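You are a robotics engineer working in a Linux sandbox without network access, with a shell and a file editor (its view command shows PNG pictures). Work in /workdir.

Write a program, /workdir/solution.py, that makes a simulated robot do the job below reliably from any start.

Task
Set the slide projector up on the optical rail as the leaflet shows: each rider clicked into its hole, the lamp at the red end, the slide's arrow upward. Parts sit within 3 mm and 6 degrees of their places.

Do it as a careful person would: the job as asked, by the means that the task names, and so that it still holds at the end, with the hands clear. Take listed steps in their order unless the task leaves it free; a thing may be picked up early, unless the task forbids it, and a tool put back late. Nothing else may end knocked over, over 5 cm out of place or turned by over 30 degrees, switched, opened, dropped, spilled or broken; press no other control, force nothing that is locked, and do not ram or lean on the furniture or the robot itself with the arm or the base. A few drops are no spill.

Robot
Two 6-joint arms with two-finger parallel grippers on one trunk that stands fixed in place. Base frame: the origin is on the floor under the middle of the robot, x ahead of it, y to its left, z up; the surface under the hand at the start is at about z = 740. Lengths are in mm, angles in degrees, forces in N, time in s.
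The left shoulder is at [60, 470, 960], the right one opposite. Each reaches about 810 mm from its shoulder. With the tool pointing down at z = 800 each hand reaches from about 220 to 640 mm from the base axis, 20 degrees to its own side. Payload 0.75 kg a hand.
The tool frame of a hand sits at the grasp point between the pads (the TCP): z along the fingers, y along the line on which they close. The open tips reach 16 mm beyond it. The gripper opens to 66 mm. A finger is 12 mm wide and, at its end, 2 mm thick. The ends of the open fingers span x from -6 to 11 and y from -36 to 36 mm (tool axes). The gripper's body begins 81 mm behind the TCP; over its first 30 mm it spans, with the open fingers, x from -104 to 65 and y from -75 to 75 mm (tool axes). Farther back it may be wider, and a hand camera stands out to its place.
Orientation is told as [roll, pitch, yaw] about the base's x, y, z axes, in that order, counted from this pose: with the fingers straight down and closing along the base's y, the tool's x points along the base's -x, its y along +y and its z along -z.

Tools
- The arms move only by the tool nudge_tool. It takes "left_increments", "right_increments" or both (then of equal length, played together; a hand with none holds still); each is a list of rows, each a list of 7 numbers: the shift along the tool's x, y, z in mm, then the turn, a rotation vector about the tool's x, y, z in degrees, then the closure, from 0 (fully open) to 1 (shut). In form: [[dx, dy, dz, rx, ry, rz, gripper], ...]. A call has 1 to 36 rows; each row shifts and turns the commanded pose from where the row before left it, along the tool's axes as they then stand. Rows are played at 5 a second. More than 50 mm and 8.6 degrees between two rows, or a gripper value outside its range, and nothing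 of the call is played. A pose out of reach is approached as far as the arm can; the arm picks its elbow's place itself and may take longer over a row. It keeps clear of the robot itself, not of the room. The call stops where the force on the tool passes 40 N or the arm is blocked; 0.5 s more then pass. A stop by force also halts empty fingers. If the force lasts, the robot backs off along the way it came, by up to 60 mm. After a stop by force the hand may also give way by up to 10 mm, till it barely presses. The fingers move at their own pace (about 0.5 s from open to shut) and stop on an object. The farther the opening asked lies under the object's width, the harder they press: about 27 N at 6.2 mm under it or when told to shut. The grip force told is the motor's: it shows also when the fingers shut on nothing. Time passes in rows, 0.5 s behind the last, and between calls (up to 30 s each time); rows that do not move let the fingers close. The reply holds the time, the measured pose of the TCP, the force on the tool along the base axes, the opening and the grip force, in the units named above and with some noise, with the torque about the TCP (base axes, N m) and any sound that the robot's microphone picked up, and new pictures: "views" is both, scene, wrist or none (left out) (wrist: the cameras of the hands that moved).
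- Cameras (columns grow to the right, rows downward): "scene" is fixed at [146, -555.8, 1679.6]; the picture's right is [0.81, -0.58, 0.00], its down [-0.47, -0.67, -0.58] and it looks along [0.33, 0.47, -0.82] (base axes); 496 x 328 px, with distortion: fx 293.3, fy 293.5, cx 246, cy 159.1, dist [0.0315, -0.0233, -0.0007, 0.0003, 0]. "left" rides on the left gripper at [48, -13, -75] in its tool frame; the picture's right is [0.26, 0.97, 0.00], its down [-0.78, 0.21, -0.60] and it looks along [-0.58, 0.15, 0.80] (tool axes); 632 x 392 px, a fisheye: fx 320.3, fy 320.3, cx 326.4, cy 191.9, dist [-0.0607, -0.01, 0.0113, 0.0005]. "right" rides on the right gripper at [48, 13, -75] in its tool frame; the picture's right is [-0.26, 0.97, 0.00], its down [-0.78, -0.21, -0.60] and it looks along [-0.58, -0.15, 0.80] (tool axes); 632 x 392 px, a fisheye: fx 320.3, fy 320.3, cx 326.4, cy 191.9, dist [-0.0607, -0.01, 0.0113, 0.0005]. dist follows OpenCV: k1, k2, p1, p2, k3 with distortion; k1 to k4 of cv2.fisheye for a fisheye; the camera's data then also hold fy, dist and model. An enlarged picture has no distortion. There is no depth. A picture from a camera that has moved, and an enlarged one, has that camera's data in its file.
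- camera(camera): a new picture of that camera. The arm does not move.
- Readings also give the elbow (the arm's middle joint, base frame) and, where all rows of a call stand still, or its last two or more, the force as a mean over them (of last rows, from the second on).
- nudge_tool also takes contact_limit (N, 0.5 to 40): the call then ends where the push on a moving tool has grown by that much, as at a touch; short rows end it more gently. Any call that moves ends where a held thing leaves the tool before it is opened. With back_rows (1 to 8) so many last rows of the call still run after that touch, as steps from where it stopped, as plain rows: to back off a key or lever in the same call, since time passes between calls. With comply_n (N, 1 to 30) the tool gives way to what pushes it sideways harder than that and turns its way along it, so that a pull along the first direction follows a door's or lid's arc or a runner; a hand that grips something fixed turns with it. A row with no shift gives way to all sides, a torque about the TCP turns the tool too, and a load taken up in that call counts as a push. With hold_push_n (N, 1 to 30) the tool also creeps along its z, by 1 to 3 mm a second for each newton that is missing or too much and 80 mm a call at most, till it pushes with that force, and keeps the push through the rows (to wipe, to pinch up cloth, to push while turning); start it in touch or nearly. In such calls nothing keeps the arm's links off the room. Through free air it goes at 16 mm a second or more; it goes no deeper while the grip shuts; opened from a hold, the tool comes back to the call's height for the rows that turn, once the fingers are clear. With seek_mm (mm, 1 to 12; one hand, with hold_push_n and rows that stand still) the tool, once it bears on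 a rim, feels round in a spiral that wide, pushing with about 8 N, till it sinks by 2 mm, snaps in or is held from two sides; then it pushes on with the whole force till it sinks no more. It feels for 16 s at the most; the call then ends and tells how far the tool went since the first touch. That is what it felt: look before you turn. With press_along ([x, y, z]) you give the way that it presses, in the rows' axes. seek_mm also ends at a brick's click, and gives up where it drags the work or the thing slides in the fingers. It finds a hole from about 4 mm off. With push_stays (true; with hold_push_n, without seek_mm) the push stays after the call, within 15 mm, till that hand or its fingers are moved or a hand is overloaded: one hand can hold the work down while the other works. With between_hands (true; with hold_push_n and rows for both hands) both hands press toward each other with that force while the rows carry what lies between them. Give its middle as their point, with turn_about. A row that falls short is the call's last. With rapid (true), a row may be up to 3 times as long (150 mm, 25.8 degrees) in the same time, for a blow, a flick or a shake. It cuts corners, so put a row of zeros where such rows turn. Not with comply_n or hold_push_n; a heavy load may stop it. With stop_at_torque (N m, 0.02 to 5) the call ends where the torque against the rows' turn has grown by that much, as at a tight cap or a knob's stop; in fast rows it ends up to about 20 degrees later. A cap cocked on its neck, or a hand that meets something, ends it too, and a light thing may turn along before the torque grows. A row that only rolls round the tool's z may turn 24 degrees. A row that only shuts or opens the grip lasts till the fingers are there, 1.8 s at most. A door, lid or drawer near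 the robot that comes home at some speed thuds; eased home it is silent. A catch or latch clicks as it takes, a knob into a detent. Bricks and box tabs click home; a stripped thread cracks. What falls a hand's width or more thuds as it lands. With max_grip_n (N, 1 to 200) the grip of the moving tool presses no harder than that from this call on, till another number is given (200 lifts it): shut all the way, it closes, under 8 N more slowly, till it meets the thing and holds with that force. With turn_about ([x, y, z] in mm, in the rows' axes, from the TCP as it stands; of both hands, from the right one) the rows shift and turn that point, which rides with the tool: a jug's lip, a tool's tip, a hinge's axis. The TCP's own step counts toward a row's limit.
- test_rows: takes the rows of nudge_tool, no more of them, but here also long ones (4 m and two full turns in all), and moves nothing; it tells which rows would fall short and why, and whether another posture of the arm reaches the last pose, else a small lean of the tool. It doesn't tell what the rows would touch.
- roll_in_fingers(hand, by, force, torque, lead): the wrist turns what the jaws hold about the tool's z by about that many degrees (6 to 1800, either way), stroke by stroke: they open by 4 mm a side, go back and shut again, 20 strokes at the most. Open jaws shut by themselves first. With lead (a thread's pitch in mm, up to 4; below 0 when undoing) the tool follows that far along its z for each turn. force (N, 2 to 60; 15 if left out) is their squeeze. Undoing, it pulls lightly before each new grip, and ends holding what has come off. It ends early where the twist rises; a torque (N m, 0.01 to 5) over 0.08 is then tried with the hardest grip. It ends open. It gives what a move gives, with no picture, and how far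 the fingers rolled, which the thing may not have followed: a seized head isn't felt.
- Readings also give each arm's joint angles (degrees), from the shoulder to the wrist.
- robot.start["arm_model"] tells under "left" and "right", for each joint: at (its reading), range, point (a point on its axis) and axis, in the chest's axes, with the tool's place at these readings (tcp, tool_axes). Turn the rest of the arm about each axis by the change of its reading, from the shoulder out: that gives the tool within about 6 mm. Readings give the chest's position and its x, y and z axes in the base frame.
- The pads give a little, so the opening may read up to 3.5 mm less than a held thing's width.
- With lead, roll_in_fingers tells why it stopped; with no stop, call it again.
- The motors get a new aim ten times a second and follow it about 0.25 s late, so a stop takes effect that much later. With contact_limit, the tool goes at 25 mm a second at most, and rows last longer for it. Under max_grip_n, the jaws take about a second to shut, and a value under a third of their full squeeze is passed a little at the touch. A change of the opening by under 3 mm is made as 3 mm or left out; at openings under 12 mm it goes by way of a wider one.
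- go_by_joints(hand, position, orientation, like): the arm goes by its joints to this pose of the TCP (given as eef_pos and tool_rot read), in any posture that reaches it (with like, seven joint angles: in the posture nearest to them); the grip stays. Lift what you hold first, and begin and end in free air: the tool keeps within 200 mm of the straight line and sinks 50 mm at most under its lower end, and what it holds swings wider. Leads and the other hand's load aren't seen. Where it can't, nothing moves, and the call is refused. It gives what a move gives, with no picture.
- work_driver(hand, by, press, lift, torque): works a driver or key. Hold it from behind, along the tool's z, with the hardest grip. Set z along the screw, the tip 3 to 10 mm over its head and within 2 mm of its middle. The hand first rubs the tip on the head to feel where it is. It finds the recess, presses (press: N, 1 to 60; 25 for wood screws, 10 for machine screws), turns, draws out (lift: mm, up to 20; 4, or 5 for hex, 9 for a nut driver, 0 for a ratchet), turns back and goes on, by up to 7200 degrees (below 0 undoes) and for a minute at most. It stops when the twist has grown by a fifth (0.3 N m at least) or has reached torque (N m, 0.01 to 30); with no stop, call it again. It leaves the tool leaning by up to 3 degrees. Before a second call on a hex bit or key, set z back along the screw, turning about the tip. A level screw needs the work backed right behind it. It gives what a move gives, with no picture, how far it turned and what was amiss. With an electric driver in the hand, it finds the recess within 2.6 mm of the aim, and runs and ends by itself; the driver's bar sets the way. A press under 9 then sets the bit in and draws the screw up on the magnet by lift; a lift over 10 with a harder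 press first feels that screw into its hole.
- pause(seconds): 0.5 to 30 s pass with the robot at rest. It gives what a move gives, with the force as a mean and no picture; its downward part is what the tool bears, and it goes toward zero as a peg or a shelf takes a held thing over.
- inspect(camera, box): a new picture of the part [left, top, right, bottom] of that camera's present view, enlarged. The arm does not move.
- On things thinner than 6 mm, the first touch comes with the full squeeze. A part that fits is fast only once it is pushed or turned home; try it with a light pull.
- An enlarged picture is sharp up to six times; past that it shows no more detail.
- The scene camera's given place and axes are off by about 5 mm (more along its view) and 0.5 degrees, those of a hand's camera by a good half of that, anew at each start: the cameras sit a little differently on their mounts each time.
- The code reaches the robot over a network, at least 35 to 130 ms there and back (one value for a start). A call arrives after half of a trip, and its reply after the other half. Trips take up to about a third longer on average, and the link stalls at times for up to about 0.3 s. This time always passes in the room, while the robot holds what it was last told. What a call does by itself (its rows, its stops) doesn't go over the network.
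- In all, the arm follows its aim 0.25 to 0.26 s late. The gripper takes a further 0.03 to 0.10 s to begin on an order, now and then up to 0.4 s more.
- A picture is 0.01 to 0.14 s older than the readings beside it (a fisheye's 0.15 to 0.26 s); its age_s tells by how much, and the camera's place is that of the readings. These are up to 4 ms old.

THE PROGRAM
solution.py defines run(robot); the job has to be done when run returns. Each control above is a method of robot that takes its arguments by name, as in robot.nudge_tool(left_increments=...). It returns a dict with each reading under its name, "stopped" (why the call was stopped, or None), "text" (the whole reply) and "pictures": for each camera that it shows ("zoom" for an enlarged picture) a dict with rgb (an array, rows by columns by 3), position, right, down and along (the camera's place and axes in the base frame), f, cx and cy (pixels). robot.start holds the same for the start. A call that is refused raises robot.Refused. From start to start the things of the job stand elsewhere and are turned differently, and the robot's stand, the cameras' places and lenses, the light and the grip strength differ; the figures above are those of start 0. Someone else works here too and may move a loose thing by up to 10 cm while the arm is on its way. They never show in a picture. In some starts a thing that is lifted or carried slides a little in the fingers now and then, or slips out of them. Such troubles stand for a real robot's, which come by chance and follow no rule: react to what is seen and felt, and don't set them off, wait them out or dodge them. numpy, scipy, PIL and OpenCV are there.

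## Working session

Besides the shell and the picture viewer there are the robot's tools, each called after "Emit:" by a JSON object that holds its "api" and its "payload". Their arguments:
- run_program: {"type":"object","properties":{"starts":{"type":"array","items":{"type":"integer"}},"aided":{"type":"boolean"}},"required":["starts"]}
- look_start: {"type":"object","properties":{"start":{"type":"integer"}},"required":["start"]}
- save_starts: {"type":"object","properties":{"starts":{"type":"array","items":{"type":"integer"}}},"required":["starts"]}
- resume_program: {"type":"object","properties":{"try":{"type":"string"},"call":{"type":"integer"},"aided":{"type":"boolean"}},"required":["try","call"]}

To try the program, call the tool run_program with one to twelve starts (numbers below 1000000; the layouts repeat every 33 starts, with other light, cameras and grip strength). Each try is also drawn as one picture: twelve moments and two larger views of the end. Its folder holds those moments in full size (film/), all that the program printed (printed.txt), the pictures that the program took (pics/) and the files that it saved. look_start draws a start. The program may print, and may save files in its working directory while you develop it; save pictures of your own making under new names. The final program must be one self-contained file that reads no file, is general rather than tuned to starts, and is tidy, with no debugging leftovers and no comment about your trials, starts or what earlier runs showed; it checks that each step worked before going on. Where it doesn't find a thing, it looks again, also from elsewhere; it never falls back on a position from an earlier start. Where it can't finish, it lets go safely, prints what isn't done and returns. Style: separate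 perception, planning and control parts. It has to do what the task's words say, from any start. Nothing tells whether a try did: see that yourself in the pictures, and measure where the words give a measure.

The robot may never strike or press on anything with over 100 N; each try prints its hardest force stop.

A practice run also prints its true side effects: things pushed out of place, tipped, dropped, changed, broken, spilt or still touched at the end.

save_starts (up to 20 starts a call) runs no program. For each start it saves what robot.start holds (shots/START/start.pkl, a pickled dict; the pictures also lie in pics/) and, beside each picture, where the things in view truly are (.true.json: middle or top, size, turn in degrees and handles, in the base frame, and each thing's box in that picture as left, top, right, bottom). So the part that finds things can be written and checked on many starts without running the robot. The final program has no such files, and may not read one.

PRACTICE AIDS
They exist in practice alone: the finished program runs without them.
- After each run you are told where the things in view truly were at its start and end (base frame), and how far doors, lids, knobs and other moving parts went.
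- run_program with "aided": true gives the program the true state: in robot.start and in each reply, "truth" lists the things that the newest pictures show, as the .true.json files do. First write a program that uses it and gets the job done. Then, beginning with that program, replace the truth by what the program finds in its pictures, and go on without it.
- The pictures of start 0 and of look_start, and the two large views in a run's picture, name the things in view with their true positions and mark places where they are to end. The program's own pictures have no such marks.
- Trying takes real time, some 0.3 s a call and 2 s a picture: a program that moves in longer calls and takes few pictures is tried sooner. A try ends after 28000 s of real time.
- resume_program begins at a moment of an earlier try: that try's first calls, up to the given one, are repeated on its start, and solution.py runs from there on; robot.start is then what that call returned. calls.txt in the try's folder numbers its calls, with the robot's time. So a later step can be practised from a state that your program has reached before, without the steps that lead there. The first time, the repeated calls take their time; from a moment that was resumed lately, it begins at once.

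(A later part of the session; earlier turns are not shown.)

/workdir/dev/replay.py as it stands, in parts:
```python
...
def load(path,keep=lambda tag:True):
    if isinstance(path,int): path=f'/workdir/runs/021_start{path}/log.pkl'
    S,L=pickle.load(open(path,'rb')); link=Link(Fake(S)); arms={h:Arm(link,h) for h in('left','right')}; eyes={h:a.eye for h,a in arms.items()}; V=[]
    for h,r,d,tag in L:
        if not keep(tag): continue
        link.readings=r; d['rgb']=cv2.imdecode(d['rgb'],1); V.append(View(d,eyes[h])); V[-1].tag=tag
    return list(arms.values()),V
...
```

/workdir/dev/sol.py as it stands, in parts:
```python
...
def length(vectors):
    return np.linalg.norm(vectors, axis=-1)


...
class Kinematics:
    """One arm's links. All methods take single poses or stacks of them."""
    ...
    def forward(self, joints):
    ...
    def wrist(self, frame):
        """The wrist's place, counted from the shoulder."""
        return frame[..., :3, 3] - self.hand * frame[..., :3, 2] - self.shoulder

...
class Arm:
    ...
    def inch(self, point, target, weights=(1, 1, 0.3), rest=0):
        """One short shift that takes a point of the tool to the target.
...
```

Emit:
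{"api": "run_program", "payload": {"starts": [246,147,188,237], "aided": true}}

```text
start 246: the program ran to its end; ended at 179 s after 165 calls; force stops 0; side effects: none; picture: runs/031_start246/film.png
truly, at the start (base frame, mm): optical rail middle [534.0, 7.0, 757.0], turned -171.0 degrees; green lamp house middle [508.0, 471.0, 795.0], turned -82.0 degrees; black mount holder middle [636.0, 305.0, 787.0], turned -93.0 degrees; black mount holder middle [640.0, 380.0, 787.0], turned -93.0 degrees; black mount holder middle [693.0, -264.0, 787.0], turned -92.0 degrees; white screen middle [673.0, -418.0, 805.0], turned -92.0 degrees; yellow filter middle [644.0, 460.0, 774.0], turned -93.0 degrees; blue condenser lens middle [498.0, -413.0, 774.0], turned -92.0 degrees; orange arrow slide middle [501.0, -333.0, 774.0], turned -92.0 degrees; red projection lens middle [651.0, -337.0, 774.0], turned -92.0 degrees; grey rider middle [394.0, 176.0, 759.0], turned 81.0 degrees; grey rider middle [471.0, 320.0, 768.0], turned -171.0 degrees; grey rider middle [373.0, 366.0, 763.0], turned 80.0 degrees; grey rider middle [484.0, -202.0, 763.0], turned 36.0 degrees; grey rider middle [613.0, -266.0, 768.0], turned 31.0 degrees; left optics parts board middle [540.0, 385.0, 753.0], turned -93.0 degrees
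truly, at the end (base frame, mm): optical rail middle [534.0, 7.0, 757.0], turned -171.0 degrees; green lamp house middle [508.0, 471.0, 795.0], turned -82.0 degrees; black mount holder middle [636.0, 305.0, 787.0], turned -93.0 degrees; black mount holder middle [640.0, 380.0, 787.0], turned -93.0 degrees; black mount holder middle [693.0, -264.0, 787.0], turned -92.0 degrees; white screen middle [673.0, -418.0, 805.0], turned -92.0 degrees; yellow filter middle [644.0, 460.0, 774.0], turned -93.0 degrees; blue condenser lens middle [498.0, -413.0, 774.0], turned -92.0 degrees; orange arrow slide middle [501.0, -333.0, 774.0], turned -92.0 degrees; red projection lens middle [651.0, -337.0, 774.0], turned -92.0 degrees; grey rider middle [394.0, 176.0, 759.0], turned 81.0 degrees; grey rider middle [471.0, 320.0, 768.0], turned -171.0 degrees; grey rider middle [373.0, 366.0, 763.0], turned 80.0 degrees; grey rider middle [484.0, -202.0, 763.0], turned 36.0 degrees; grey rider middle [613.0, -266.0, 768.0], turned 31.0 degrees; left optics parts board middle [540.0, 385.0, 753.0], turned -93.0 degrees

start 147: the program ran to its end; ended at 171 s after 165 calls; force stops 0; side effects: none; picture: runs/031_start147/film.png
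truly, at the start (base frame, mm): optical rail middle [534.0, 7.0, 757.0], turned -171.0 degrees; green lamp house middle [508.0, 471.0, 795.0], turned -82.0 degrees; black mount holder middle [636.0, 305.0, 787.0], turned -93.0 degrees; black mount holder middle [640.0, 380.0, 787.0], turned -93.0 degrees; black mount holder middle [693.0, -264.0, 787.0], turned -92.0 degrees; white screen middle [673.0, -418.0, 805.0], turned -92.0 degrees; yellow filter middle [644.0, 460.0, 774.0], turned -93.0 degrees; blue condenser lens middle [498.0, -413.0, 774.0], turned -92.0 degrees; orange arrow slide middle [501.0, -333.0, 774.0], turned -92.0 degrees; red projection lens middle [651.0, -337.0, 774.0], turned -92.0 degrees; grey rider middle [394.0, 176.0, 759.0], turned 81.0 degrees; grey rider middle [471.0, 320.0, 768.0], turned -171.0 degrees; grey rider middle [373.0, 366.0, 763.0], turned 80.0 degrees; grey rider middle [484.0, -202.0, 763.0], turned 36.0 degrees; grey rider middle [613.0, -266.0, 768.0], turned 31.0 degrees; left optics parts board middle [540.0, 385.0, 753.0], turned -93.0 degrees
truly, at the end (base frame, mm): optical rail middle [534.0, 7.0, 757.0], turned -171.0 degrees; green lamp house middle [508.0, 471.0, 795.0], turned -82.0 degrees; black mount holder middle [636.0, 305.0, 787.0], turned -93.0 degrees; black mount holder middle [640.0, 380.0, 787.0], turned -93.0 degrees; black mount holder middle [693.0, -264.0, 787.0], turned -92.0 degrees; white screen middle [673.0, -418.0, 805.0], turned -92.0 degrees; yellow filter middle [644.0, 460.0, 774.0], turned -93.0 degrees; blue condenser lens middle [498.0, -413.0, 774.0], turned -92.0 degrees; orange arrow slide middle [501.0, -333.0, 774.0], turned -92.0 degrees; red projection lens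 middle [651.0, -337.0, 774.0], turned -92.0 degrees; grey rider middle [394.0, 176.0, 759.0], turned 81.0 degrees; grey rider middle [471.0, 320.0, 768.0], turned -171.0 degrees; grey rider middle [373.0, 366.0, 763.0], turned 80.0 degrees; grey rider middle [484.0, -202.0, 763.0], turned 36.0 degrees; grey rider middle [613.0, -266.0, 768.0], turned 31.0 degrees; left optics parts board middle [540.0, 385.0, 753.0], turned -93.0 degrees

start 188: the program ran to its end; ended at 183 s after 165 calls; force stops 0; side effects: none; picture: runs/031_start188/film.png
truly, at the start (base frame, mm): optical rail middle [539.0, 40.0, 757.0], turned -132.0 degrees; green lamp house middle [768.0, 321.0, 767.0], turned -161.0 degrees; black mount holder middle [640.0, 274.0, 787.0], turned -93.0 degrees; black mount holder middle [645.0, 349.0, 787.0], turned -93.0 degrees; black mount holder middle [653.0, -227.0, 787.0], turned -90.0 degrees; white screen middle [638.0, -382.0, 805.0], turned -90.0 degrees; yellow filter middle [650.0, 428.0, 774.0], turned -93.0 degrees; blue condenser lens middle [463.0, -382.0, 774.0], turned -90.0 degrees; orange arrow slide middle [463.0, -302.0, 774.0], turned -90.0 degrees; red projection lens middle [613.0, -302.0, 774.0], turned -90.0 degrees; grey rider middle [364.0, 346.0, 759.0], turned -6.0 degrees; grey rider middle [475.0, 278.0, 768.0], turned 61.0 degrees; grey rider middle [390.0, 439.0, 765.0], turned 112.0 degrees; grey rider middle [435.0, -156.0, 763.0], turned -108.0 degrees; grey rider middle [565.0, -219.0, 768.0], turned 39.0 degrees; left optics parts board middle [545.0, 355.0, 753.0], turned -93.0 degrees
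truly, at the end (base frame, mm): optical rail middle [539.0, 40.0, 757.0], turned -132.0 degrees; green lamp house middle [768.0, 321.0, 767.0], turned -161.0 degrees; black mount holder middle [640.0, 274.0, 787.0], turned -93.0 degrees; black mount holder middle [645.0, 349.0, 787.0], turned -93.0 degrees; black mount holder middle [653.0, -227.0, 787.0], turned -90.0 degrees; white screen middle [638.0, -382.0, 805.0], turned -90.0 degrees; yellow filter middle [650.0, 428.0, 774.0], turned -93.0 degrees; blue condenser lens middle [463.0, -382.0, 774.0], turned -90.0 degrees; orange arrow slide middle [463.0, -302.0, 774.0], turned -90.0 degrees; red projection lens middle [613.0, -302.0, 774.0], turned -90.0 degrees; grey rider middle [364.0, 346.0, 759.0], turned -6.0 degrees; grey rider middle [475.0, 278.0, 768.0], turned 61.0 degrees; grey rider middle [390.0, 439.0, 765.0], turned 112.0 degrees; grey rider middle [435.0, -156.0, 763.0], turned -108.0 degrees; grey rider middle [565.0, -219.0, 768.0], turned 39.0 degrees; left optics parts board middle [545.0, 355.0, 753.0], turned -93.0 degrees

start 237: the program ran to its end; ended at 189 s after 165 calls; force stops 0; side effects: none; picture: runs/031_start237/film.png
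truly, at the start (base frame, mm): optical rail middle [551.0, -36.0, 757.0], turned -100.0 degrees; green lamp house middle [474.0, 403.0, 795.0], turned -150.0 degrees; black mount holder middle [579.0, 216.0, 787.0], turned -93.0 degrees; black mount holder middle [582.0, 291.0, 787.0], turned -93.0 degrees; black mount holder middle [600.0, -291.0, 787.0], turned -92.0 degrees; white screen middle [580.0, -446.0, 805.0], turned -92.0 degrees; yellow filter middle [586.0, 371.0, 774.0], turned -93.0 degrees; blue condenser lens middle [406.0, -441.0, 774.0], turned -92.0 degrees; orange arrow slide middle [408.0, -361.0, 774.0], turned -92.0 degrees; red projection lens middle [558.0, -365.0, 774.0], turned -92.0 degrees; grey rider middle [323.0, 197.0, 765.0], turned 85.0 degrees; grey rider middle [509.0, 240.0, 768.0], turned 19.0 degrees; grey rider middle [423.0, 293.0, 768.0], turned 3.0 degrees; grey rider middle [403.0, -189.0, 759.0], turned -16.0 degrees; grey rider middle [521.0, -292.0, 768.0], turned -74.0 degrees; left optics parts board middle [483.0, 295.0, 753.0], turned -93.0 degrees
truly, at the end (base frame, mm): optical rail middle [551.0, -36.0, 757.0], turned -100.0 degrees; green lamp house middle [474.0, 403.0, 795.0], turned -150.0 degrees; black mount holder middle [579.0, 216.0, 787.0], turned -93.0 degrees; black mount holder middle [582.0, 291.0, 787.0], turned -93.0 degrees; black mount holder middle [600.0, -291.0, 787.0], turned -92.0 degrees; white screen middle [580.0, -446.0, 805.0], turned -92.0 degrees; yellow filter middle [586.0, 371.0, 774.0], turned -93.0 degrees; blue condenser lens middle [406.0, -441.0, 774.0], turned -92.0 degrees; orange arrow slide middle [408.0, -361.0, 774.0], turned -92.0 degrees; red projection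 lens middle [558.0, -365.0, 774.0], turned -92.0 degrees; grey rider middle [323.0, 197.0, 765.0], turned 85.0 degrees; grey rider middle [509.0, 240.0, 768.0], turned 19.0 degrees; grey rider middle [423.0, 293.0, 768.0], turned 3.0 degrees; grey rider middle [403.0, -189.0, 759.0], turned -16.0 degrees; grey rider middle [521.0, -292.0, 768.0], turned -74.0 degrees; right optics parts board middle [498.0, -364.0, 753.0], turned -92.0 degrees
```

```bash
cd /workdir; cp dev/sol.py solution.py; cd dev; cat > t53.py <<'E'
import pickle,sys,numpy as np
np.set_printoptions(precision=2,suppress=True,linewidth=200,sign=' ',floatmode='fixed')
for s in sys.argv[2:]:
    L=pickle.load(open(f'../runs/{sys.argv[1]}_start{s}/inch.pkl','rb'))
    print(s,*['%d:%s'%(L[i][0],np.round([np.linalg.norm(e[7]) for e in L[i+1:i+7]]).astype(int).tolist()) for i in range(0,len(L),7)])
E
python3 t53.py 031 246 147 188 237; python3 - <<'E'
import pickle,sys,numpy as np
np.set_printoptions(precision=2,suppress=True,linewidth=200,sign=' ',floatmode='fixed')
L=pickle.load(open('../runs/031_start246/inch.pkl','rb'))
for i in list(range(7,14))+list(range(84,98))+list(range(119,140)):
    q3,rep,back,aim,q,qr,F,e,sl,sag=L[i]; p=L[i-1]
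    print(q3,'%2d'%back,'daim',(aim-p[3])[1:3],'dq',(q-p[4])[1:3],'gap',(aim-q)[[1,2,4]],'e',e.round(1),'F',F,'slack',sl[1:],'sag',sag[1:3])
E
```

```text
246 70:[1, 1, 2, 2, 1, 1] 70:[1, 2, 1, 0, 1, 1] 70:[2, 3, 1, 3, 2, 2] 70:[2, 1, 3, 0, 1, 1] 55:[0, 6, 5, 2, 1, 0] 55:[7, 10, 1, 16, 10, 8] 55:[4, 2, 3, 0, 1, 1] 55:[7, 9, 2, 13, 11, 8] 47:[3, 7, 1, 4, 8, 11] 47:[23, 12, 24, 15, 12, 12] 47:[7, 13, 4, 15, 10, 11] 47:[23, 11, 24, 13, 12, 12] 41:[2, 6, 4, 17, 10, 10] 41:[3, 2, 2, 3, 13, 8] 41:[1, 10, 1, 4, 4, 5] 41:[2, 11, 2, 5, 1, 1] 37:[16, 12, 13, 11, 26, 15] 37:[6, 7, 12, 26, 13, 12] 37:[1, 12, 2, 3, 4, 9] 37:[6, 17, 11, 11, 10, 9]
147 70:[1, 2, 1, 1, 1, 1] 70:[1, 1, 1, 1, 2, 1] 70:[1, 2, 2, 3, 2, 1] 70:[2, 1, 1, 1, 1, 1] 55:[1, 1, 1, 4, 3, 3] 55:[3, 4, 2, 1, 2, 0] 55:[1, 4, 3, 2, 0, 0] 55:[2, 3, 1, 5, 5, 4] 47:[12, 1, 3, 5, 1, 1] 47:[6, 6, 21, 8, 23, 10] 47:[3, 1, 1, 0, 1, 5] 47:[20, 9, 1, 5, 1, 1] 41:[2, 1, 6, 1, 1, 5] 41:[4, 5, 13, 1, 16, 9] 41:[12, 2, 10, 8, 7, 24] 41:[1, 1, 1, 2, 2, 0] 37:[1, 6, 5, 9, 8, 24] 37:[2, 9, 5, 4, 13, 11] 37:[7, 4, 11, 21, 7, 9] 37:[22, 12, 9, 8, 7, 8]
188 70:[1, 2, 1, 2, 1, 1] 70:[3, 3, 2, 1, 1, 1] 70:[1, 1, 1, 0, 0, 1] 70:[1, 1, 1, 1, 2, 1] 55:[2, 2, 1, 3, 2, 1] 55:[2, 0, 1, 0, 2, 1] 55:[2, 1, 3, 3, 2, 2] 55:[3, 2, 1, 1, 5, 3] 47:[2, 2, 1, 2, 1, 1] 47:[1, 1, 2, 1, 1, 2] 47:[3, 4, 5, 1, 1, 3] 47:[2, 2, 5, 3, 4, 2] 41:[1, 2, 1, 4, 4, 3] 41:[2, 2, 2, 2, 2, 0] 41:[1, 1, 2, 3, 2, 1] 41:[8, 1, 1, 1, 1, 1] 37:[4, 1, 1, 3, 1, 1] 37:[2, 1, 3, 4, 1, 3] 37:[1, 2, 1, 1, 1, 1] 37:[4, 3, 2, 1, 2, 1]
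237 70:[2, 0, 2, 2, 2, 3] 70:[3, 2, 1, 1, 1, 1] 70:[1, 2, 2, 1, 1, 1] 70:[2, 3, 1, 1, 1, 1] 55:[1, 1, 3, 2, 1, 1] 55:[2, 1, 3, 2, 2, 2] 55:[3, 2, 1, 1, 1, 2] 55:[0, 1, 1, 1, 1, 2] 47:[3, 2, 2, 2, 14, 4] 47:[3, 2, 1, 1, 1, 1] 47:[1, 1, 0, 2, 3, 2] 47:[4, 2, 1, 1, 1, 4] 41:[2, 2, 2, 1, 1, 1] 41:[0, 2, 2, 8, 1, 1] 41:[2, 2, 1, 3, 1, 0] 41:[1, 1, 1, 1, 1, 1] 37:[1, 5, 2, 1, 1, 1] 37:[5, 1, 0, 2, 2, 2] 37:[2, 5, 6, 2, 2, 2] 37:[2, 2, 5, 1, 1, 1]
70 40 daim [-3.06 -0.50] dq [-4.12 -0.46] gap [-0.20 -0.14 -0.25] e [-0.10 -1.60  2.20] F [1.6, 1.0, 3.0] slack [ 0.74  0.40] sag [-0.94 -0.54]
70 27 daim [ 1.67 -0.51] dq [ 1.63 -0.07] gap [-0.16 -0.58 -0.18] e [-0.20  0.60  0.50] F [-1.4, -1.3, 2.6] slack [ 0.74  0.40] sag [-0.90 -0.54]
70 14 daim [ 0.71  1.83] dq [ 1.01  0.94] gap [-0.46  0.31 -0.42] e [ 1.40 -0.10 -0.60] F [0.9, 0.5, 1.8] slack [ 0.74  0.46] sag [-1.20 -0.15]
70  5 daim [ 0.91 -0.55] dq [ 0.89  0.10] gap [-0.45 -0.34 -0.23] e [-0.60  0.70 -0.40] F [-2.6, -1.3, 1.2] slack [ 0.74  0.46] sag [-1.19 -0.15]
70  0 daim [ 0.49 -0.13] dq [ 0.45  0.01] gap [-0.40 -0.49 -0.21] e [-0.20  0.30  0.30] F [-3.2, -2.9, 1.8] slack [ 0.74  0.46] sag [-1.14 -0.15]
70  0 daim [ 0.04 -0.01] dq [-0.01  0.02] gap [-0.36 -0.52 -0.10] e [ 0.00  0.50  0.30] F [-1.1, -1.0, 1.3] slack [ 0.74  0.46] sag [-1.10 -0.15]
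70  0 daim [ 0.03 -0.11] dq [ 0.15 -0.05] gap [-0.47 -0.58 -0.04] e [ 0.20  0.10 -0.80] F [-4.9, -3.7, 1.4] slack [ 0.74  0.46] sag [-1.21 -0.15]
41 40 daim [ 0.26 -9.34] dq [ 0.25 -9.58] gap [-2.36  0.01 -0.40] e [-0.90 -3.10 -3.40] F [12.4, 10.5, 0.8] slack [ 0.68  0.65] sag [-1.68 -0.64]
41 27 daim [ 1.15  1.49] dq [-0.00  1.34] gap [-1.21  0.16 -0.59] e [ 0.40  0.10  2.50] F [6.5, 4.5, -0.1] slack [ 0.68  0.65] sag [-1.68 -0.49]
41 14 daim [ 1.77 -1.05] dq [ 1.19 -0.41] gap [-0.63 -0.48 -0.65] e [ 0.60  1.70  5.40] F [-9.2, -7.8, 0.1] slack [ 0.68  0.65] sag [-1.31  0.16]
41  5 daim [-1.14  3.74] dq [ 0.29  2.86] gap [-2.06  0.39 -0.57] e [-1.10 -1.50 -3.70] F [7.7, 8.1, -0.9] slack [ 0.62  0.59] sag [-2.68 -0.19]
41  0 daim [ 2.58 -6.01] dq [ 1.02 -4.79] gap [-0.50 -0.83 -0.05] e [  4.10   3.80  15.90] F [-9.4, -8.2, -0.7] slack [ 0.62  0.59] sag [-1.12 -0.23]
41  0 daim [-2.48  6.64] dq [-0.41  5.49] gap [-2.57  0.32 -0.59] e [-3.10 -2.60 -8.70] F [11.3, 9.6, -1.7] slack [ 0.68  0.59] sag [-1.89 -0.26]
41  0 daim [ 2.15 -4.40] dq [ 0.16 -3.67] gap [-0.58 -0.41 -0.27] e [ 3.10  3.50  8.90] F [-8.9, -8.6, 0.0] slack [ 0.74  0.53] sag [-1.32  0.12]
41 40 daim [-1.79 -1.49] dq [-1.81 -1.61] gap [-0.57 -0.30 -0.34] e [-0.50 -3.00  0.60] F [4.1, 3.5, 1.3] slack [ 0.74  0.53] sag [-1.31 -0.82]
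41 27 daim [ 1.40 -0.07] dq [ 1.01  0.21] gap [-0.17 -0.58 -0.38] e [-1.30  0.10  2.10] F [-3.5, -3.4, 1.8] slack [ 0.74  0.53] sag [-0.91 -1.11]
41 14 daim [ 1.53 -0.44] dq [ 1.50  0.15] gap [-0.14 -1.17 -0.31] e [ 0.20 -1.50 -1.20] F [-8.1, -7.8, 0.1] slack [ 0.74  0.47] sag [-0.88 -1.64]
41  5 daim [ 0.78 -0.02] dq [ 0.93 -0.46] gap [-0.29 -0.73 -0.22] e [ 1.10  1.40  0.70] F [-2.8, -2.8, 2.0] slack [ 0.74  0.47] sag [-1.03 -0.26]
41  0 daim [-1.15  1.94] dq [ 0.16  1.20] gap [-1.60  0.01 -0.34] e [-0.90 -1.30 -2.30] F [9.3, 7.1, -0.3] slack [ 0.68  0.44] sag [-2.28 -0.42]
41  0 daim [ 2.03 -5.31] dq [ 0.64 -4.11] gap [-0.21 -1.19  0.15] e [  3.00   2.60  12.60] F [-9.0, -8.8, -0.1] slack [ 0.68  0.49] sag [-0.89 -0.70]
41  0 daim [-1.91  4.45] dq [ 0.29  3.25] gap [-2.41  0.01 -0.30] e [-2.10 -1.70 -7.40] F [11.3, 10.6, -2.1] slack [ 0.62  0.52] sag [-3.03 -0.51]
37 40 daim [-3.58 -2.46] dq [-3.16 -3.53] gap [-3.05  1.42 -1.05] e [-0.30 -2.30 -4.80] F [10.4, 9.4, -0.3] slack [ 0.56  0.81] sag [-2.49  0.61]
37 27 daim [ 0.73  1.33] dq [ 0.02  2.53] gap [-2.33  0.22 -0.48] e [-1.40 -2.00 -5.40] F [6.1, 5.6, 0.4] slack [ 0.56  0.75] sag [-2.49 -0.53]
37 14 daim [ 1.18 -0.05] dq [ 0.14 -0.17] gap [-1.29  0.33 -0.67] e [ 0.20  1.10  6.90] F [-0.5, -0.9, 1.0] slack [ 0.56  0.75] sag [-1.85  1.08]
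37  5 daim [-1.21  4.70] dq [ 0.26  4.44] gap [-2.76  0.59 -0.53] e [ -3.80  -4.10 -10.10] F [12.7, 9.9, -1.6] slack [ 0.50  0.75] sag [-3.26 -0.15]
37  0 daim [  5.21 -12.76] dq [  3.34 -12.15] gap [-0.90 -0.02 -0.40] e [  6.30   6.20  24.10] F [-9.7, -8.3, -1.6] slack [ 0.50  0.75] sag [-1.40  0.72]
37  0 daim [-4.71 13.38] dq [-2.95 12.60] gap [-2.65  0.75 -0.80] e [ -4.30  -4.00 -11.50] F [10.7, 11.5, -1.7] slack [ 0.56  0.69] sag [-2.09  0.07]
37  0 daim [ 3.43 -8.15] dq [ 1.46 -7.08] gap [-0.69 -0.31 -0.23] e [  4.10   4.00  10.60] F [-8.9, -8.9, -0.2] slack [ 0.62  0.64] sag [-1.31  0.33]
37 40 daim [-3.93  0.29] dq [-1.71 -0.93] gap [-2.91  0.91 -0.76] e [-0.50 -2.00 -4.70] F [12.6, 10.7, -0.7] slack [ 0.62  0.64] sag [-2.29  0.27]
37 27 daim [ 0.74  1.33] dq [ 0.30  1.02] gap [-2.47  1.22 -1.11] e [-0.50 -0.00 -0.20] F [9.0, 8.7, 0.0] slack [ 0.62  0.64] sag [-3.09  0.58]
37 14 daim [ 1.27 -0.42] dq [-0.13  0.48] gap [-1.07  0.33 -0.93] e [  0.90   1.00  11.50] F [-1.5, -1.0, 0.7] slack [ 0.62  0.58] sag [-0.45 -0.26]
37  5 daim [ 0.29  3.35] dq [ 0.31  3.47] gap [-1.09  0.20 -0.69] e [ 1.20 -0.90 -1.00] F [5.9, 5.6, 0.9] slack [ 0.62  0.58] sag [-1.71 -0.38]
37  0 daim [ 0.39 -0.18] dq [-0.03  0.17] gap [-0.67 -0.14 -0.70] e [-0.10  0.40  3.50] F [-2.8, -1.7, 0.9] slack [ 0.62  0.58] sag [-1.29 -0.72]
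37  0 daim [ 0.34 -0.18] dq [ 0.09 -0.19] gap [-0.42 -0.13 -0.64] e [ 0.80  1.40  3.60] F [-3.7, -4.2, 1.3] slack [ 0.62  0.58] sag [-1.04  0.45]
37  0 daim [-1.48  2.31] dq [ 0.11  1.93] gap [-2.01  0.25 -0.61] e [-3.30 -2.50 -7.70] F [10.0, 9.2, -1.4] slack [ 0.56  0.58] sag [-2.57 -0.33]
37 40 daim [  1.21 -11.18] dq [-0.62 -9.90] gap [-0.19 -1.03 -0.11] e [ 1.70 -0.70  7.60] F [-4.8, -3.5, -0.3] slack [ 0.56  0.58] sag [-0.75 -0.45]
37 27 daim [-1.24  5.28] dq [ 0.46  3.97] gap [-1.88  0.28 -0.47] e [-1.80 -0.70 -5.20] F [9.6, 8.1, -0.4] slack [ 0.50  0.60] sag [-2.38 -0.32]
37 14 daim [ 3.90 -7.45] dq [ 2.89 -7.18] gap [-0.87  0.01 -0.53] e [  4.20   3.50  15.60] F [-9.1, -7.7, -0.8] slack [ 0.50  0.60] sag [-1.37  0.61]
37  5 daim [-3.45 10.68] dq [-1.51  9.65] gap [-2.80  1.03 -0.88] e [ -2.90  -2.60 -10.60] F [11.4, 9.4, -2.2] slack [ 0.56  0.58] sag [-2.24  0.46]
37  0 daim [ 2.94 -5.85] dq [ 0.75 -4.46] gap [-0.61 -0.36 -0.22] e [  2.90   3.00  10.10] F [-10.2, -8.7, -0.7] slack [ 0.62  0.61] sag [-1.23  0.25]
37  0 daim [-2.67  5.95] dq [-0.57  4.79] gap [-2.71  0.80 -0.74] e [-3.30 -2.50 -9.30] F [11.5, 9.7, -2.3] slack [ 0.68  0.60] sag [-2.03  0.20]
37  0 daim [ 2.72 -5.68] dq [ 0.75 -4.65] gap [-0.75 -0.23 -0.24] e [ 2.80  3.10  7.40] F [-11.1, -9.7, 0.3] slack [ 0.74  0.58] sag [-1.49  0.35]
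```

```bash
cd /workdir/dev; cat > t54.py <<'E'
from rp import *
for d in sorted(glob.glob('../runs/030*'))+['../runs/027_start147']:
    start,log=pickle.load(open(d+'/log.pkl','rb')); out=[]
    for h in ('left','right'):
        K=Kinematics(start['arm_model'][h],np.array(start['chest position']))
        T=[e for e in log if e[0]=='travel' and e[2]==h and e[7]<.9]
        aim,q,tg,pv=(np.array([e[i] for e in T]) for i in (3,4,5,6)); r=length(K.wrist(K.forward(q))[:,:2]); g=aim-q; mv=tg-pv; row=[]
        for j in (1,2):
            E=[]
            for w in (1,-1):
                k=(mv[:,j]*w>.7); E.append(np.polyval(np.polyfit(r[k],g[k,j],1),[350,550]) if k.sum()>4 else np.full(2,np.nan))
            row+=['J%d sag'%(j+1),(E[0]+E[1])/2,'slack',(E[0]-E[1])/2]
        print(d[-3:],h[0],*row)
E
python3 t54.py
```

```text
238 l J2 sag [-0.82 -1.36] slack [0.59 1.16] J3 sag [ 0.43 -0.5 ] slack [-0.12  0.91]
238 r J2 sag [-0.71 -1.14] slack [0.62 0.91] J3 sag [-0.54 -0.96] slack [0.58 0.29]
239 l J2 sag [-0.96 -1.63] slack [0.63 1.07] J3 sag [-0.39  0.27] slack [0.87 0.52]
239 r J2 sag [-0.93 -1.49] slack [0.63 1.06] J3 sag [-0.2  -0.34] slack [0.29 0.48]
240 l J2 sag [-0.61 -1.28] slack [0.53 0.93] J3 sag [-0.56 -0.52] slack [0.39 0.36]
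240 r J2 sag [-0.8  -1.34] slack [0.71 1.03] J3 sag [-0.24 -0.48] slack [0.26 0.67]
241 l J2 sag [-0.91 -1.44] slack [0.34 1.03] J3 sag [-0.41 -0.81] slack [0.19 0.64]
241 r J2 sag [-0.82 -1.71] slack [0.49 0.99] J3 sag [-0.64  0.1 ] slack [0.6  0.43]
242 l J2 sag [-0.64 -1.31] slack [0.7  0.99] J3 sag [-1.5  -0.33] slack [1.77 0.1 ]
242 r J2 sag [-0.65 -1.42] slack [0.63 1.07] J3 sag [-0.22 -0.22] slack [0.42 0.51]
243 l J2 sag [-0.63 -1.32] slack [0.55 0.89] J3 sag [-0.4  -0.45] slack [0.32 0.03]
243 r J2 sag [-1.1  -1.75] slack [0.51 1.08] J3 sag [-0.34 -0.2 ] slack [0.6  0.57]
244 l J2 sag [-0.65 -1.38] slack [0.65 0.99] J3 sag [-1.22 -0.7 ] slack [1.12 0.26]
244 r J2 sag [-0.6  -1.17] slack [0.59 1.  ] J3 sag [-0.44 -0.67] slack [0.49 0.57]
245 l J2 sag [-0.92 -1.66] slack [0.52 1.12] J3 sag [-0.45  0.07] slack [0.6  0.46]
245 r J2 sag [-0.79 -1.61] slack [0.64 1.1 ] J3 sag [-0.32 -0.11] slack [0.53 0.39]
246 l J2 sag [-0.85 -1.38] slack [0.6  1.16] J3 sag [ 0.49 -0.64] slack [-0.51  0.53]
246 r J2 sag [-0.81 -1.24] slack [0.64 1.02] J3 sag [ 0.22 -0.65] slack [0.09 0.46]
247 l J2 sag [-0.62 -1.33] slack [0.68 0.94] J3 sag [-0.33 -0.37] slack [0.26 0.52]
247 r J2 sag [-0.67 -1.06] slack [0.55 0.89] J3 sag [-0.39 -1.08] slack [0.42 0.29]
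248 l J2 sag [-0.72 -1.11] slack [0.59 0.91] J3 sag [nan nan] slack [nan nan]
248 r J2 sag [-0.63 -1.28] slack [0.74 0.88] J3 sag [-0.21 -0.24] slack [0.39 0.51]
249 l J2 sag [-0.42 -1.15] slack [0.6  1.06] J3 sag [-0.76 -0.6 ] slack [0.56 0.31]
249 r J2 sag [-0.67 -1.41] slack [0.6  1.07] J3 sag [-0.43 -0.26] slack [0.48 0.49]
147 l J2 sag [-0.42 -1.1 ] slack [0.59 0.99] J3 sag [-0.83 -1.3 ] slack [0.45 0.27]
147 r J2 sag [-1.   -1.03] slack [0.28 1.2 ] J3 sag [-0.44 -1.51] slack [0.26 0.32]
```

```bash
cd /workdir; cat src/60_arm.py
```

```text
# =============================================================================
# Control: moving the arms
# =============================================================================

class Trouble(Exception):
    """A step did not work out."""


class Link:
    """The line to the robot. Keeps the latest readings."""

    def __init__(self, robot):
        self.robot = robot
        self.readings = robot.start

    def call(self, tool, **arguments):
        try:
            reply = getattr(self.robot, tool)(**arguments)
        except self.robot.Refused as refusal:
            raise Trouble(f"{tool} was refused: {refusal}") from refusal
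        if "left_eef_pos" in reply:
            self.readings = reply
        return reply


class Arm:
    """One arm. Poses are true ones: the readings, corrected by the joints' calibrated offsets."""

    STIFFNESS = np.array([1.5, 4.5, 4.5, 0.85, 2.0, 0.3])

    def __init__(self, link, name):
        self.link, self.name = link, name
        start = link.robot.start
        self.links = Kinematics(start["arm_model"][name], np.array(start["chest position"]))
        self.side = np.sign(self.links.shoulder[1])
        self.offsets = np.zeros(6)
        self.aim = self.joints
        self.closure = 0.0
        self.heard_click = False
        self.sag = np.zeros(6)
        self.slack = np.array([0.1, 0.8, 0.42])
        self.eye = Eye(self)

    def reading(self, key):
        return self.link.readings[f"{self.name}_{key}"]

    @property
    def read_pose(self):
        rotation = Rotation.from_euler("xyz", self.reading("tool_rot"), degrees=True).as_matrix()
        return pose(rotation @ DOWN, self.reading("eef_pos"))

    @property
    def joints(self):
        return self.links.solve(self.read_pose)

    @property
    def pose(self):
        return self.links.forward(self.joints + self.offsets)

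    @property
    def opening(self):
        return self.reading("grip_width")

    @property
    def push(self):
        return self.reading("ft_force")[2]

    @property
    def touches(self):
        return self.push > 5.5

    def joints_for(self, frame):
        return self.links.solve(frame) - self.offsets

    def usual_sag(self, joints):
        """By how much the aim has to differ from these joint angles to bear the arm's own weight."""
        reach = length(self.links.wrist(self.links.forward(joints))[:2])
        return np.array([0, 0.6 - reach / 278, -0.4, 0, 0, 0])

    def rows_through(self, aims, pace):
        """Rows that take the aim through these joint angles, by at most pace mm a row."""
        rows = []
        for aim in aims:
            for count in itertools.count(max(1, int(np.ceil(abs(aim - self.aim).max() / 12)))):
                frames = self.links.forward(np.linspace(self.aim, aim, count + 1))
                steps = np.array([step_between(a, b) for a, b in zip(frames, frames[1:])])
                if length(steps[:, :3]).max() <= pace and length(steps[:, 3:]).max() <= min(8.4, 1 + pace / 4):
                    break
            rows += [[*step, self.closure] for step in steps.tolist()]
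            self.aim = np.array(aim)
        return rows

    def play(self, rows, rest=0):
        rows = rows + [[0.0] * 6 + [self.closure]] * rest
        for first in range(0, len(rows), 36):
            reply = self.link.call("nudge_tool", **{f"{self.name}_increments": rows[first:first + 36]})
            self.heard_click |= "snap" in reply["text"] or "click" in reply["text"]
            if reply["stopped"] or "out of reach" in reply["text"]:
                self.anchor()
                raise Trouble(f"the {self.name} arm fell short of its aim: {reply['stopped'] or 'out of reach'}")

    def set_fingers(self, opening):
        closure = float(np.clip(1 - opening / FULL_OPENING, 0, 1))
        if closure != self.closure:
            self.closure = closure
            self.play([], rest=2)

    def anchor(self):
        """Orders the very pose that the arm is read at, so that its aim is known."""
        self.aim, self.sag = self.joints, np.zeros(6)
        self.link.call("go_by_joints", hand=self.name, position=self.reading("eef_pos"),
                       orientation=self.reading("tool_rot"), like=self.reading("joint angles"))

    def travel(self, frames, pace=45.0, rest=0):
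        """Moves through these poses, straight in joint space, each big joint led by its slack."""
        stations, aims = [self.joints] + [self.joints_for(frame) for frame in frames], []
        for start, end in zip(stations, stations[1:]):
            lead = np.r_[np.clip((end - start)[:3] / 0.3, -1, 1) * self.slack, 0, 0, 0]
            aims += [joints + self.usual_sag(joints) + lead for joints in ([end] if aims else [start, end])]
        self.sag = self.usual_sag(stations[-1])
        self.play(self.rows_through(aims, pace), rest)
        self.note_lag(stations[-2])

    def inch(self, point, target, weights=(1, 1, 0.3), rest=0):
        """One short shift that takes a point of the tool to the target.

        The three big joints stick till their aim leads them by their slack, while the wrist follows at once.
        """
        joints = self.joints
        lead = (self.aim - joints - self.sag)[:3]
        to_aims = np.linalg.pinv(self.links.jacobian(self.aim))[:, :3]
        to_point = self.links.jacobian(joints + self.offsets, point)[:3] * np.array(weights)[:, None]
        wanted = (target - apply(self.pose, point)) * weights

        def attempt(ways):
            response = (to_point * [*abs(ways), 1, 1, 1]) @ to_aims
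            missing = wanted + to_point[:, :3] @ (abs(ways) * (ways * self.slack - lead))
            move = np.linalg.solve(response.T @ response + 1e-3 * np.eye(3), response.T @ missing)
            change = to_aims @ move
            swallowed = np.clip(lead + change[:3], -self.slack, self.slack) - lead
            change[:3] -= swallowed
            doubt = 0.15 * to_point[:, :3] * swallowed * (abs(change[:3]) > 1e-6)
            return np.sum((to_point @ change - wanted) ** 2) + np.sum(doubt ** 2) + 1e-3 * move @ move, move

        attempts = [attempt(np.array(ways)) for ways in itertools.product((-1, 0, 1), repeat=3)]
        move = min(attempts, key=lambda entry: entry[0])[1]
        aimed = self.links.forward(self.aim)
        count = int(length(move) // 14) + 1
        self.aim = self.links.solve(shift(*move) @ aimed)
        self.play([[*(move @ aimed[:3, :3] / count).tolist(), 0.0, 0.0, 0.0, self.closure]] * count, rest)
        self.note_lag(joints, lead)

    def note_lag(self, joints_before, lead_before=None):
        """Works out where in its slack each big joint stands, and learns the slack when a joint turns round."""
        gap, moved = (self.aim - self.joints)[:3], (self.joints - joints_before)[:3]
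        ways = np.sign(moved) * (abs(moved) > [0.06, 0.1, 0.15])
        lead = gap - self.sag[:3]
        if lead_before is not None:
            surplus = np.where(ways != 0, ways * lead - self.slack, np.maximum(abs(lead) - self.slack, 0))
            self.slack = np.clip(self.slack + 0.15 * np.clip(surplus, -0.4, 0.4) * (lead * lead_before < 0), 0.03, 1.3)
        self.sag[:3] = gap - np.where(ways != 0, ways * self.slack, np.clip(lead, -self.slack, self.slack))

    def lean(self, force, point, way=-EZ):
        """Pushes with a point of the tool, by aiming the soft joints past where they stand."""
        joints = self.joints
        give = force * way @ np.degrees(self.links.jacobian(joints + self.offsets, point)[:3]) / 1000 / self.STIFFNESS
        self.sag = self.usual_sag(joints)
        self.play(self.rows_through([joints + self.sag + share * give for share in (0.8, 1)], 8))
```

```bash
cd /workdir; cat dev/exp_inch.py; cat dev/t53.py; grep -n slack dev/hooks.py src/*.py
```

```text
def run(robot):
    import pickle
    link = Link(robot); arm = Arm(link, "right"); arm.anchor(); log = []
    other = Arm(link, "left"); other.anchor(); other.travel([other.links.forward(Mover.PARK)])
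    arm.travel([arm.links.forward(Mover.PARK)])
    rng = np.random.default_rng(0)
    for q3 in (70, 55, 47, 41, 37):
        for rep in range(4):
            q2 = 79 - 0.53 * q3
            F = shift(z=0) @ arm.links.forward([42, q2, q3, 10, 178 - q2 - q3, -83])
            F = shift(*rng.normal(0, 1, 3)) @ F
            arm.travel([arm.links.pulled_in(shift(z=90) @ F), arm.links.pulled_in(F @ shift(z=-55))], rest=1)
            F = shift(*rng.normal(0, 1.5, 3)) @ F
            arm.travel([F @ shift(z=-40)], 12, rest=1)
            log.append((q3, rep, 40, arm.aim.copy(), arm.joints, arm.reading("joint angles"), arm.reading("ft_force"), apply(arm.pose, PAD) - apply(F, PAD - 40 * EZ), arm.slack.copy(), arm.sag.copy()))
            for back in (27, 14, 5, 0, 0, 0):
                t = apply(F, PAD - back * EZ)
                arm.inch(PAD, t, (1, 1, 0.7))
                log.append((q3, rep, back, arm.aim.copy(), arm.joints, arm.reading("joint angles"), arm.reading("ft_force"), apply(arm.pose, PAD) - t, arm.slack.copy(), arm.sag.copy()))
            pickle.dump(log, open("inch.pkl", "wb"))
    arm.travel([arm.links.pulled_in(shift(z=100) @ arm.pose), arm.links.forward(Mover.PARK)])
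import pickle,sys,numpy as np
np.set_printoptions(precision=2,suppress=True,linewidth=200,sign=' ',floatmode='fixed')
for s in sys.argv[2:]:
    L=pickle.load(open(f'../runs/{sys.argv[1]}_start{s}/inch.pkl','rb'))
    print(s,*['%d:%s'%(L[i][0],np.round([np.linalg.norm(e[7]) for e in L[i+1:i+7]]).astype(int).tolist()) for i in range(0,len(L),7)])
dev/hooks.py:58:    _p('      travel', a.pose[:3, 3] - frames[-1][:3, 3], '%.1f' % length(step_between(a.pose, frames[-1])[3:]), 'slack', a.slack.round(2).tolist())
src/60_arm.py:41:        self.slack = np.array([0.1, 0.8, 0.42])
src/60_arm.py:115:        """Moves through these poses, straight in joint space, each big joint led by its slack."""
src/60_arm.py:118:            lead = np.r_[np.clip((end - start)[:3] / 0.3, -1, 1) * self.slack, 0, 0, 0]
src/60_arm.py:127:        The three big joints stick till their aim leads them by their slack, while the wrist follows at once.
src/60_arm.py:137:            missing = wanted + to_point[:, :3] @ (abs(ways) * (ways * self.slack - lead))
src/60_arm.py:140:            swallowed = np.clip(lead + change[:3], -self.slack, self.slack) - lead
src/60_arm.py:154:        """Works out where in its slack each big joint stands, and learns the slack when a joint turns round."""
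src/60_arm.py:159:            surplus = np.where(ways != 0, ways * lead - self.slack, np.maximum(abs(lead) - self.slack, 0))
src/60_arm.py:160:            self.slack = np.clip(self.slack + 0.15 * np.clip(surplus, -0.4, 0.4) * (lead * lead_before < 0), 0.03, 1.3)
src/60_arm.py:161:        self.sag[:3] = gap - np.where(ways != 0, ways * self.slack, np.clip(lead, -self.slack, self.slack))
```

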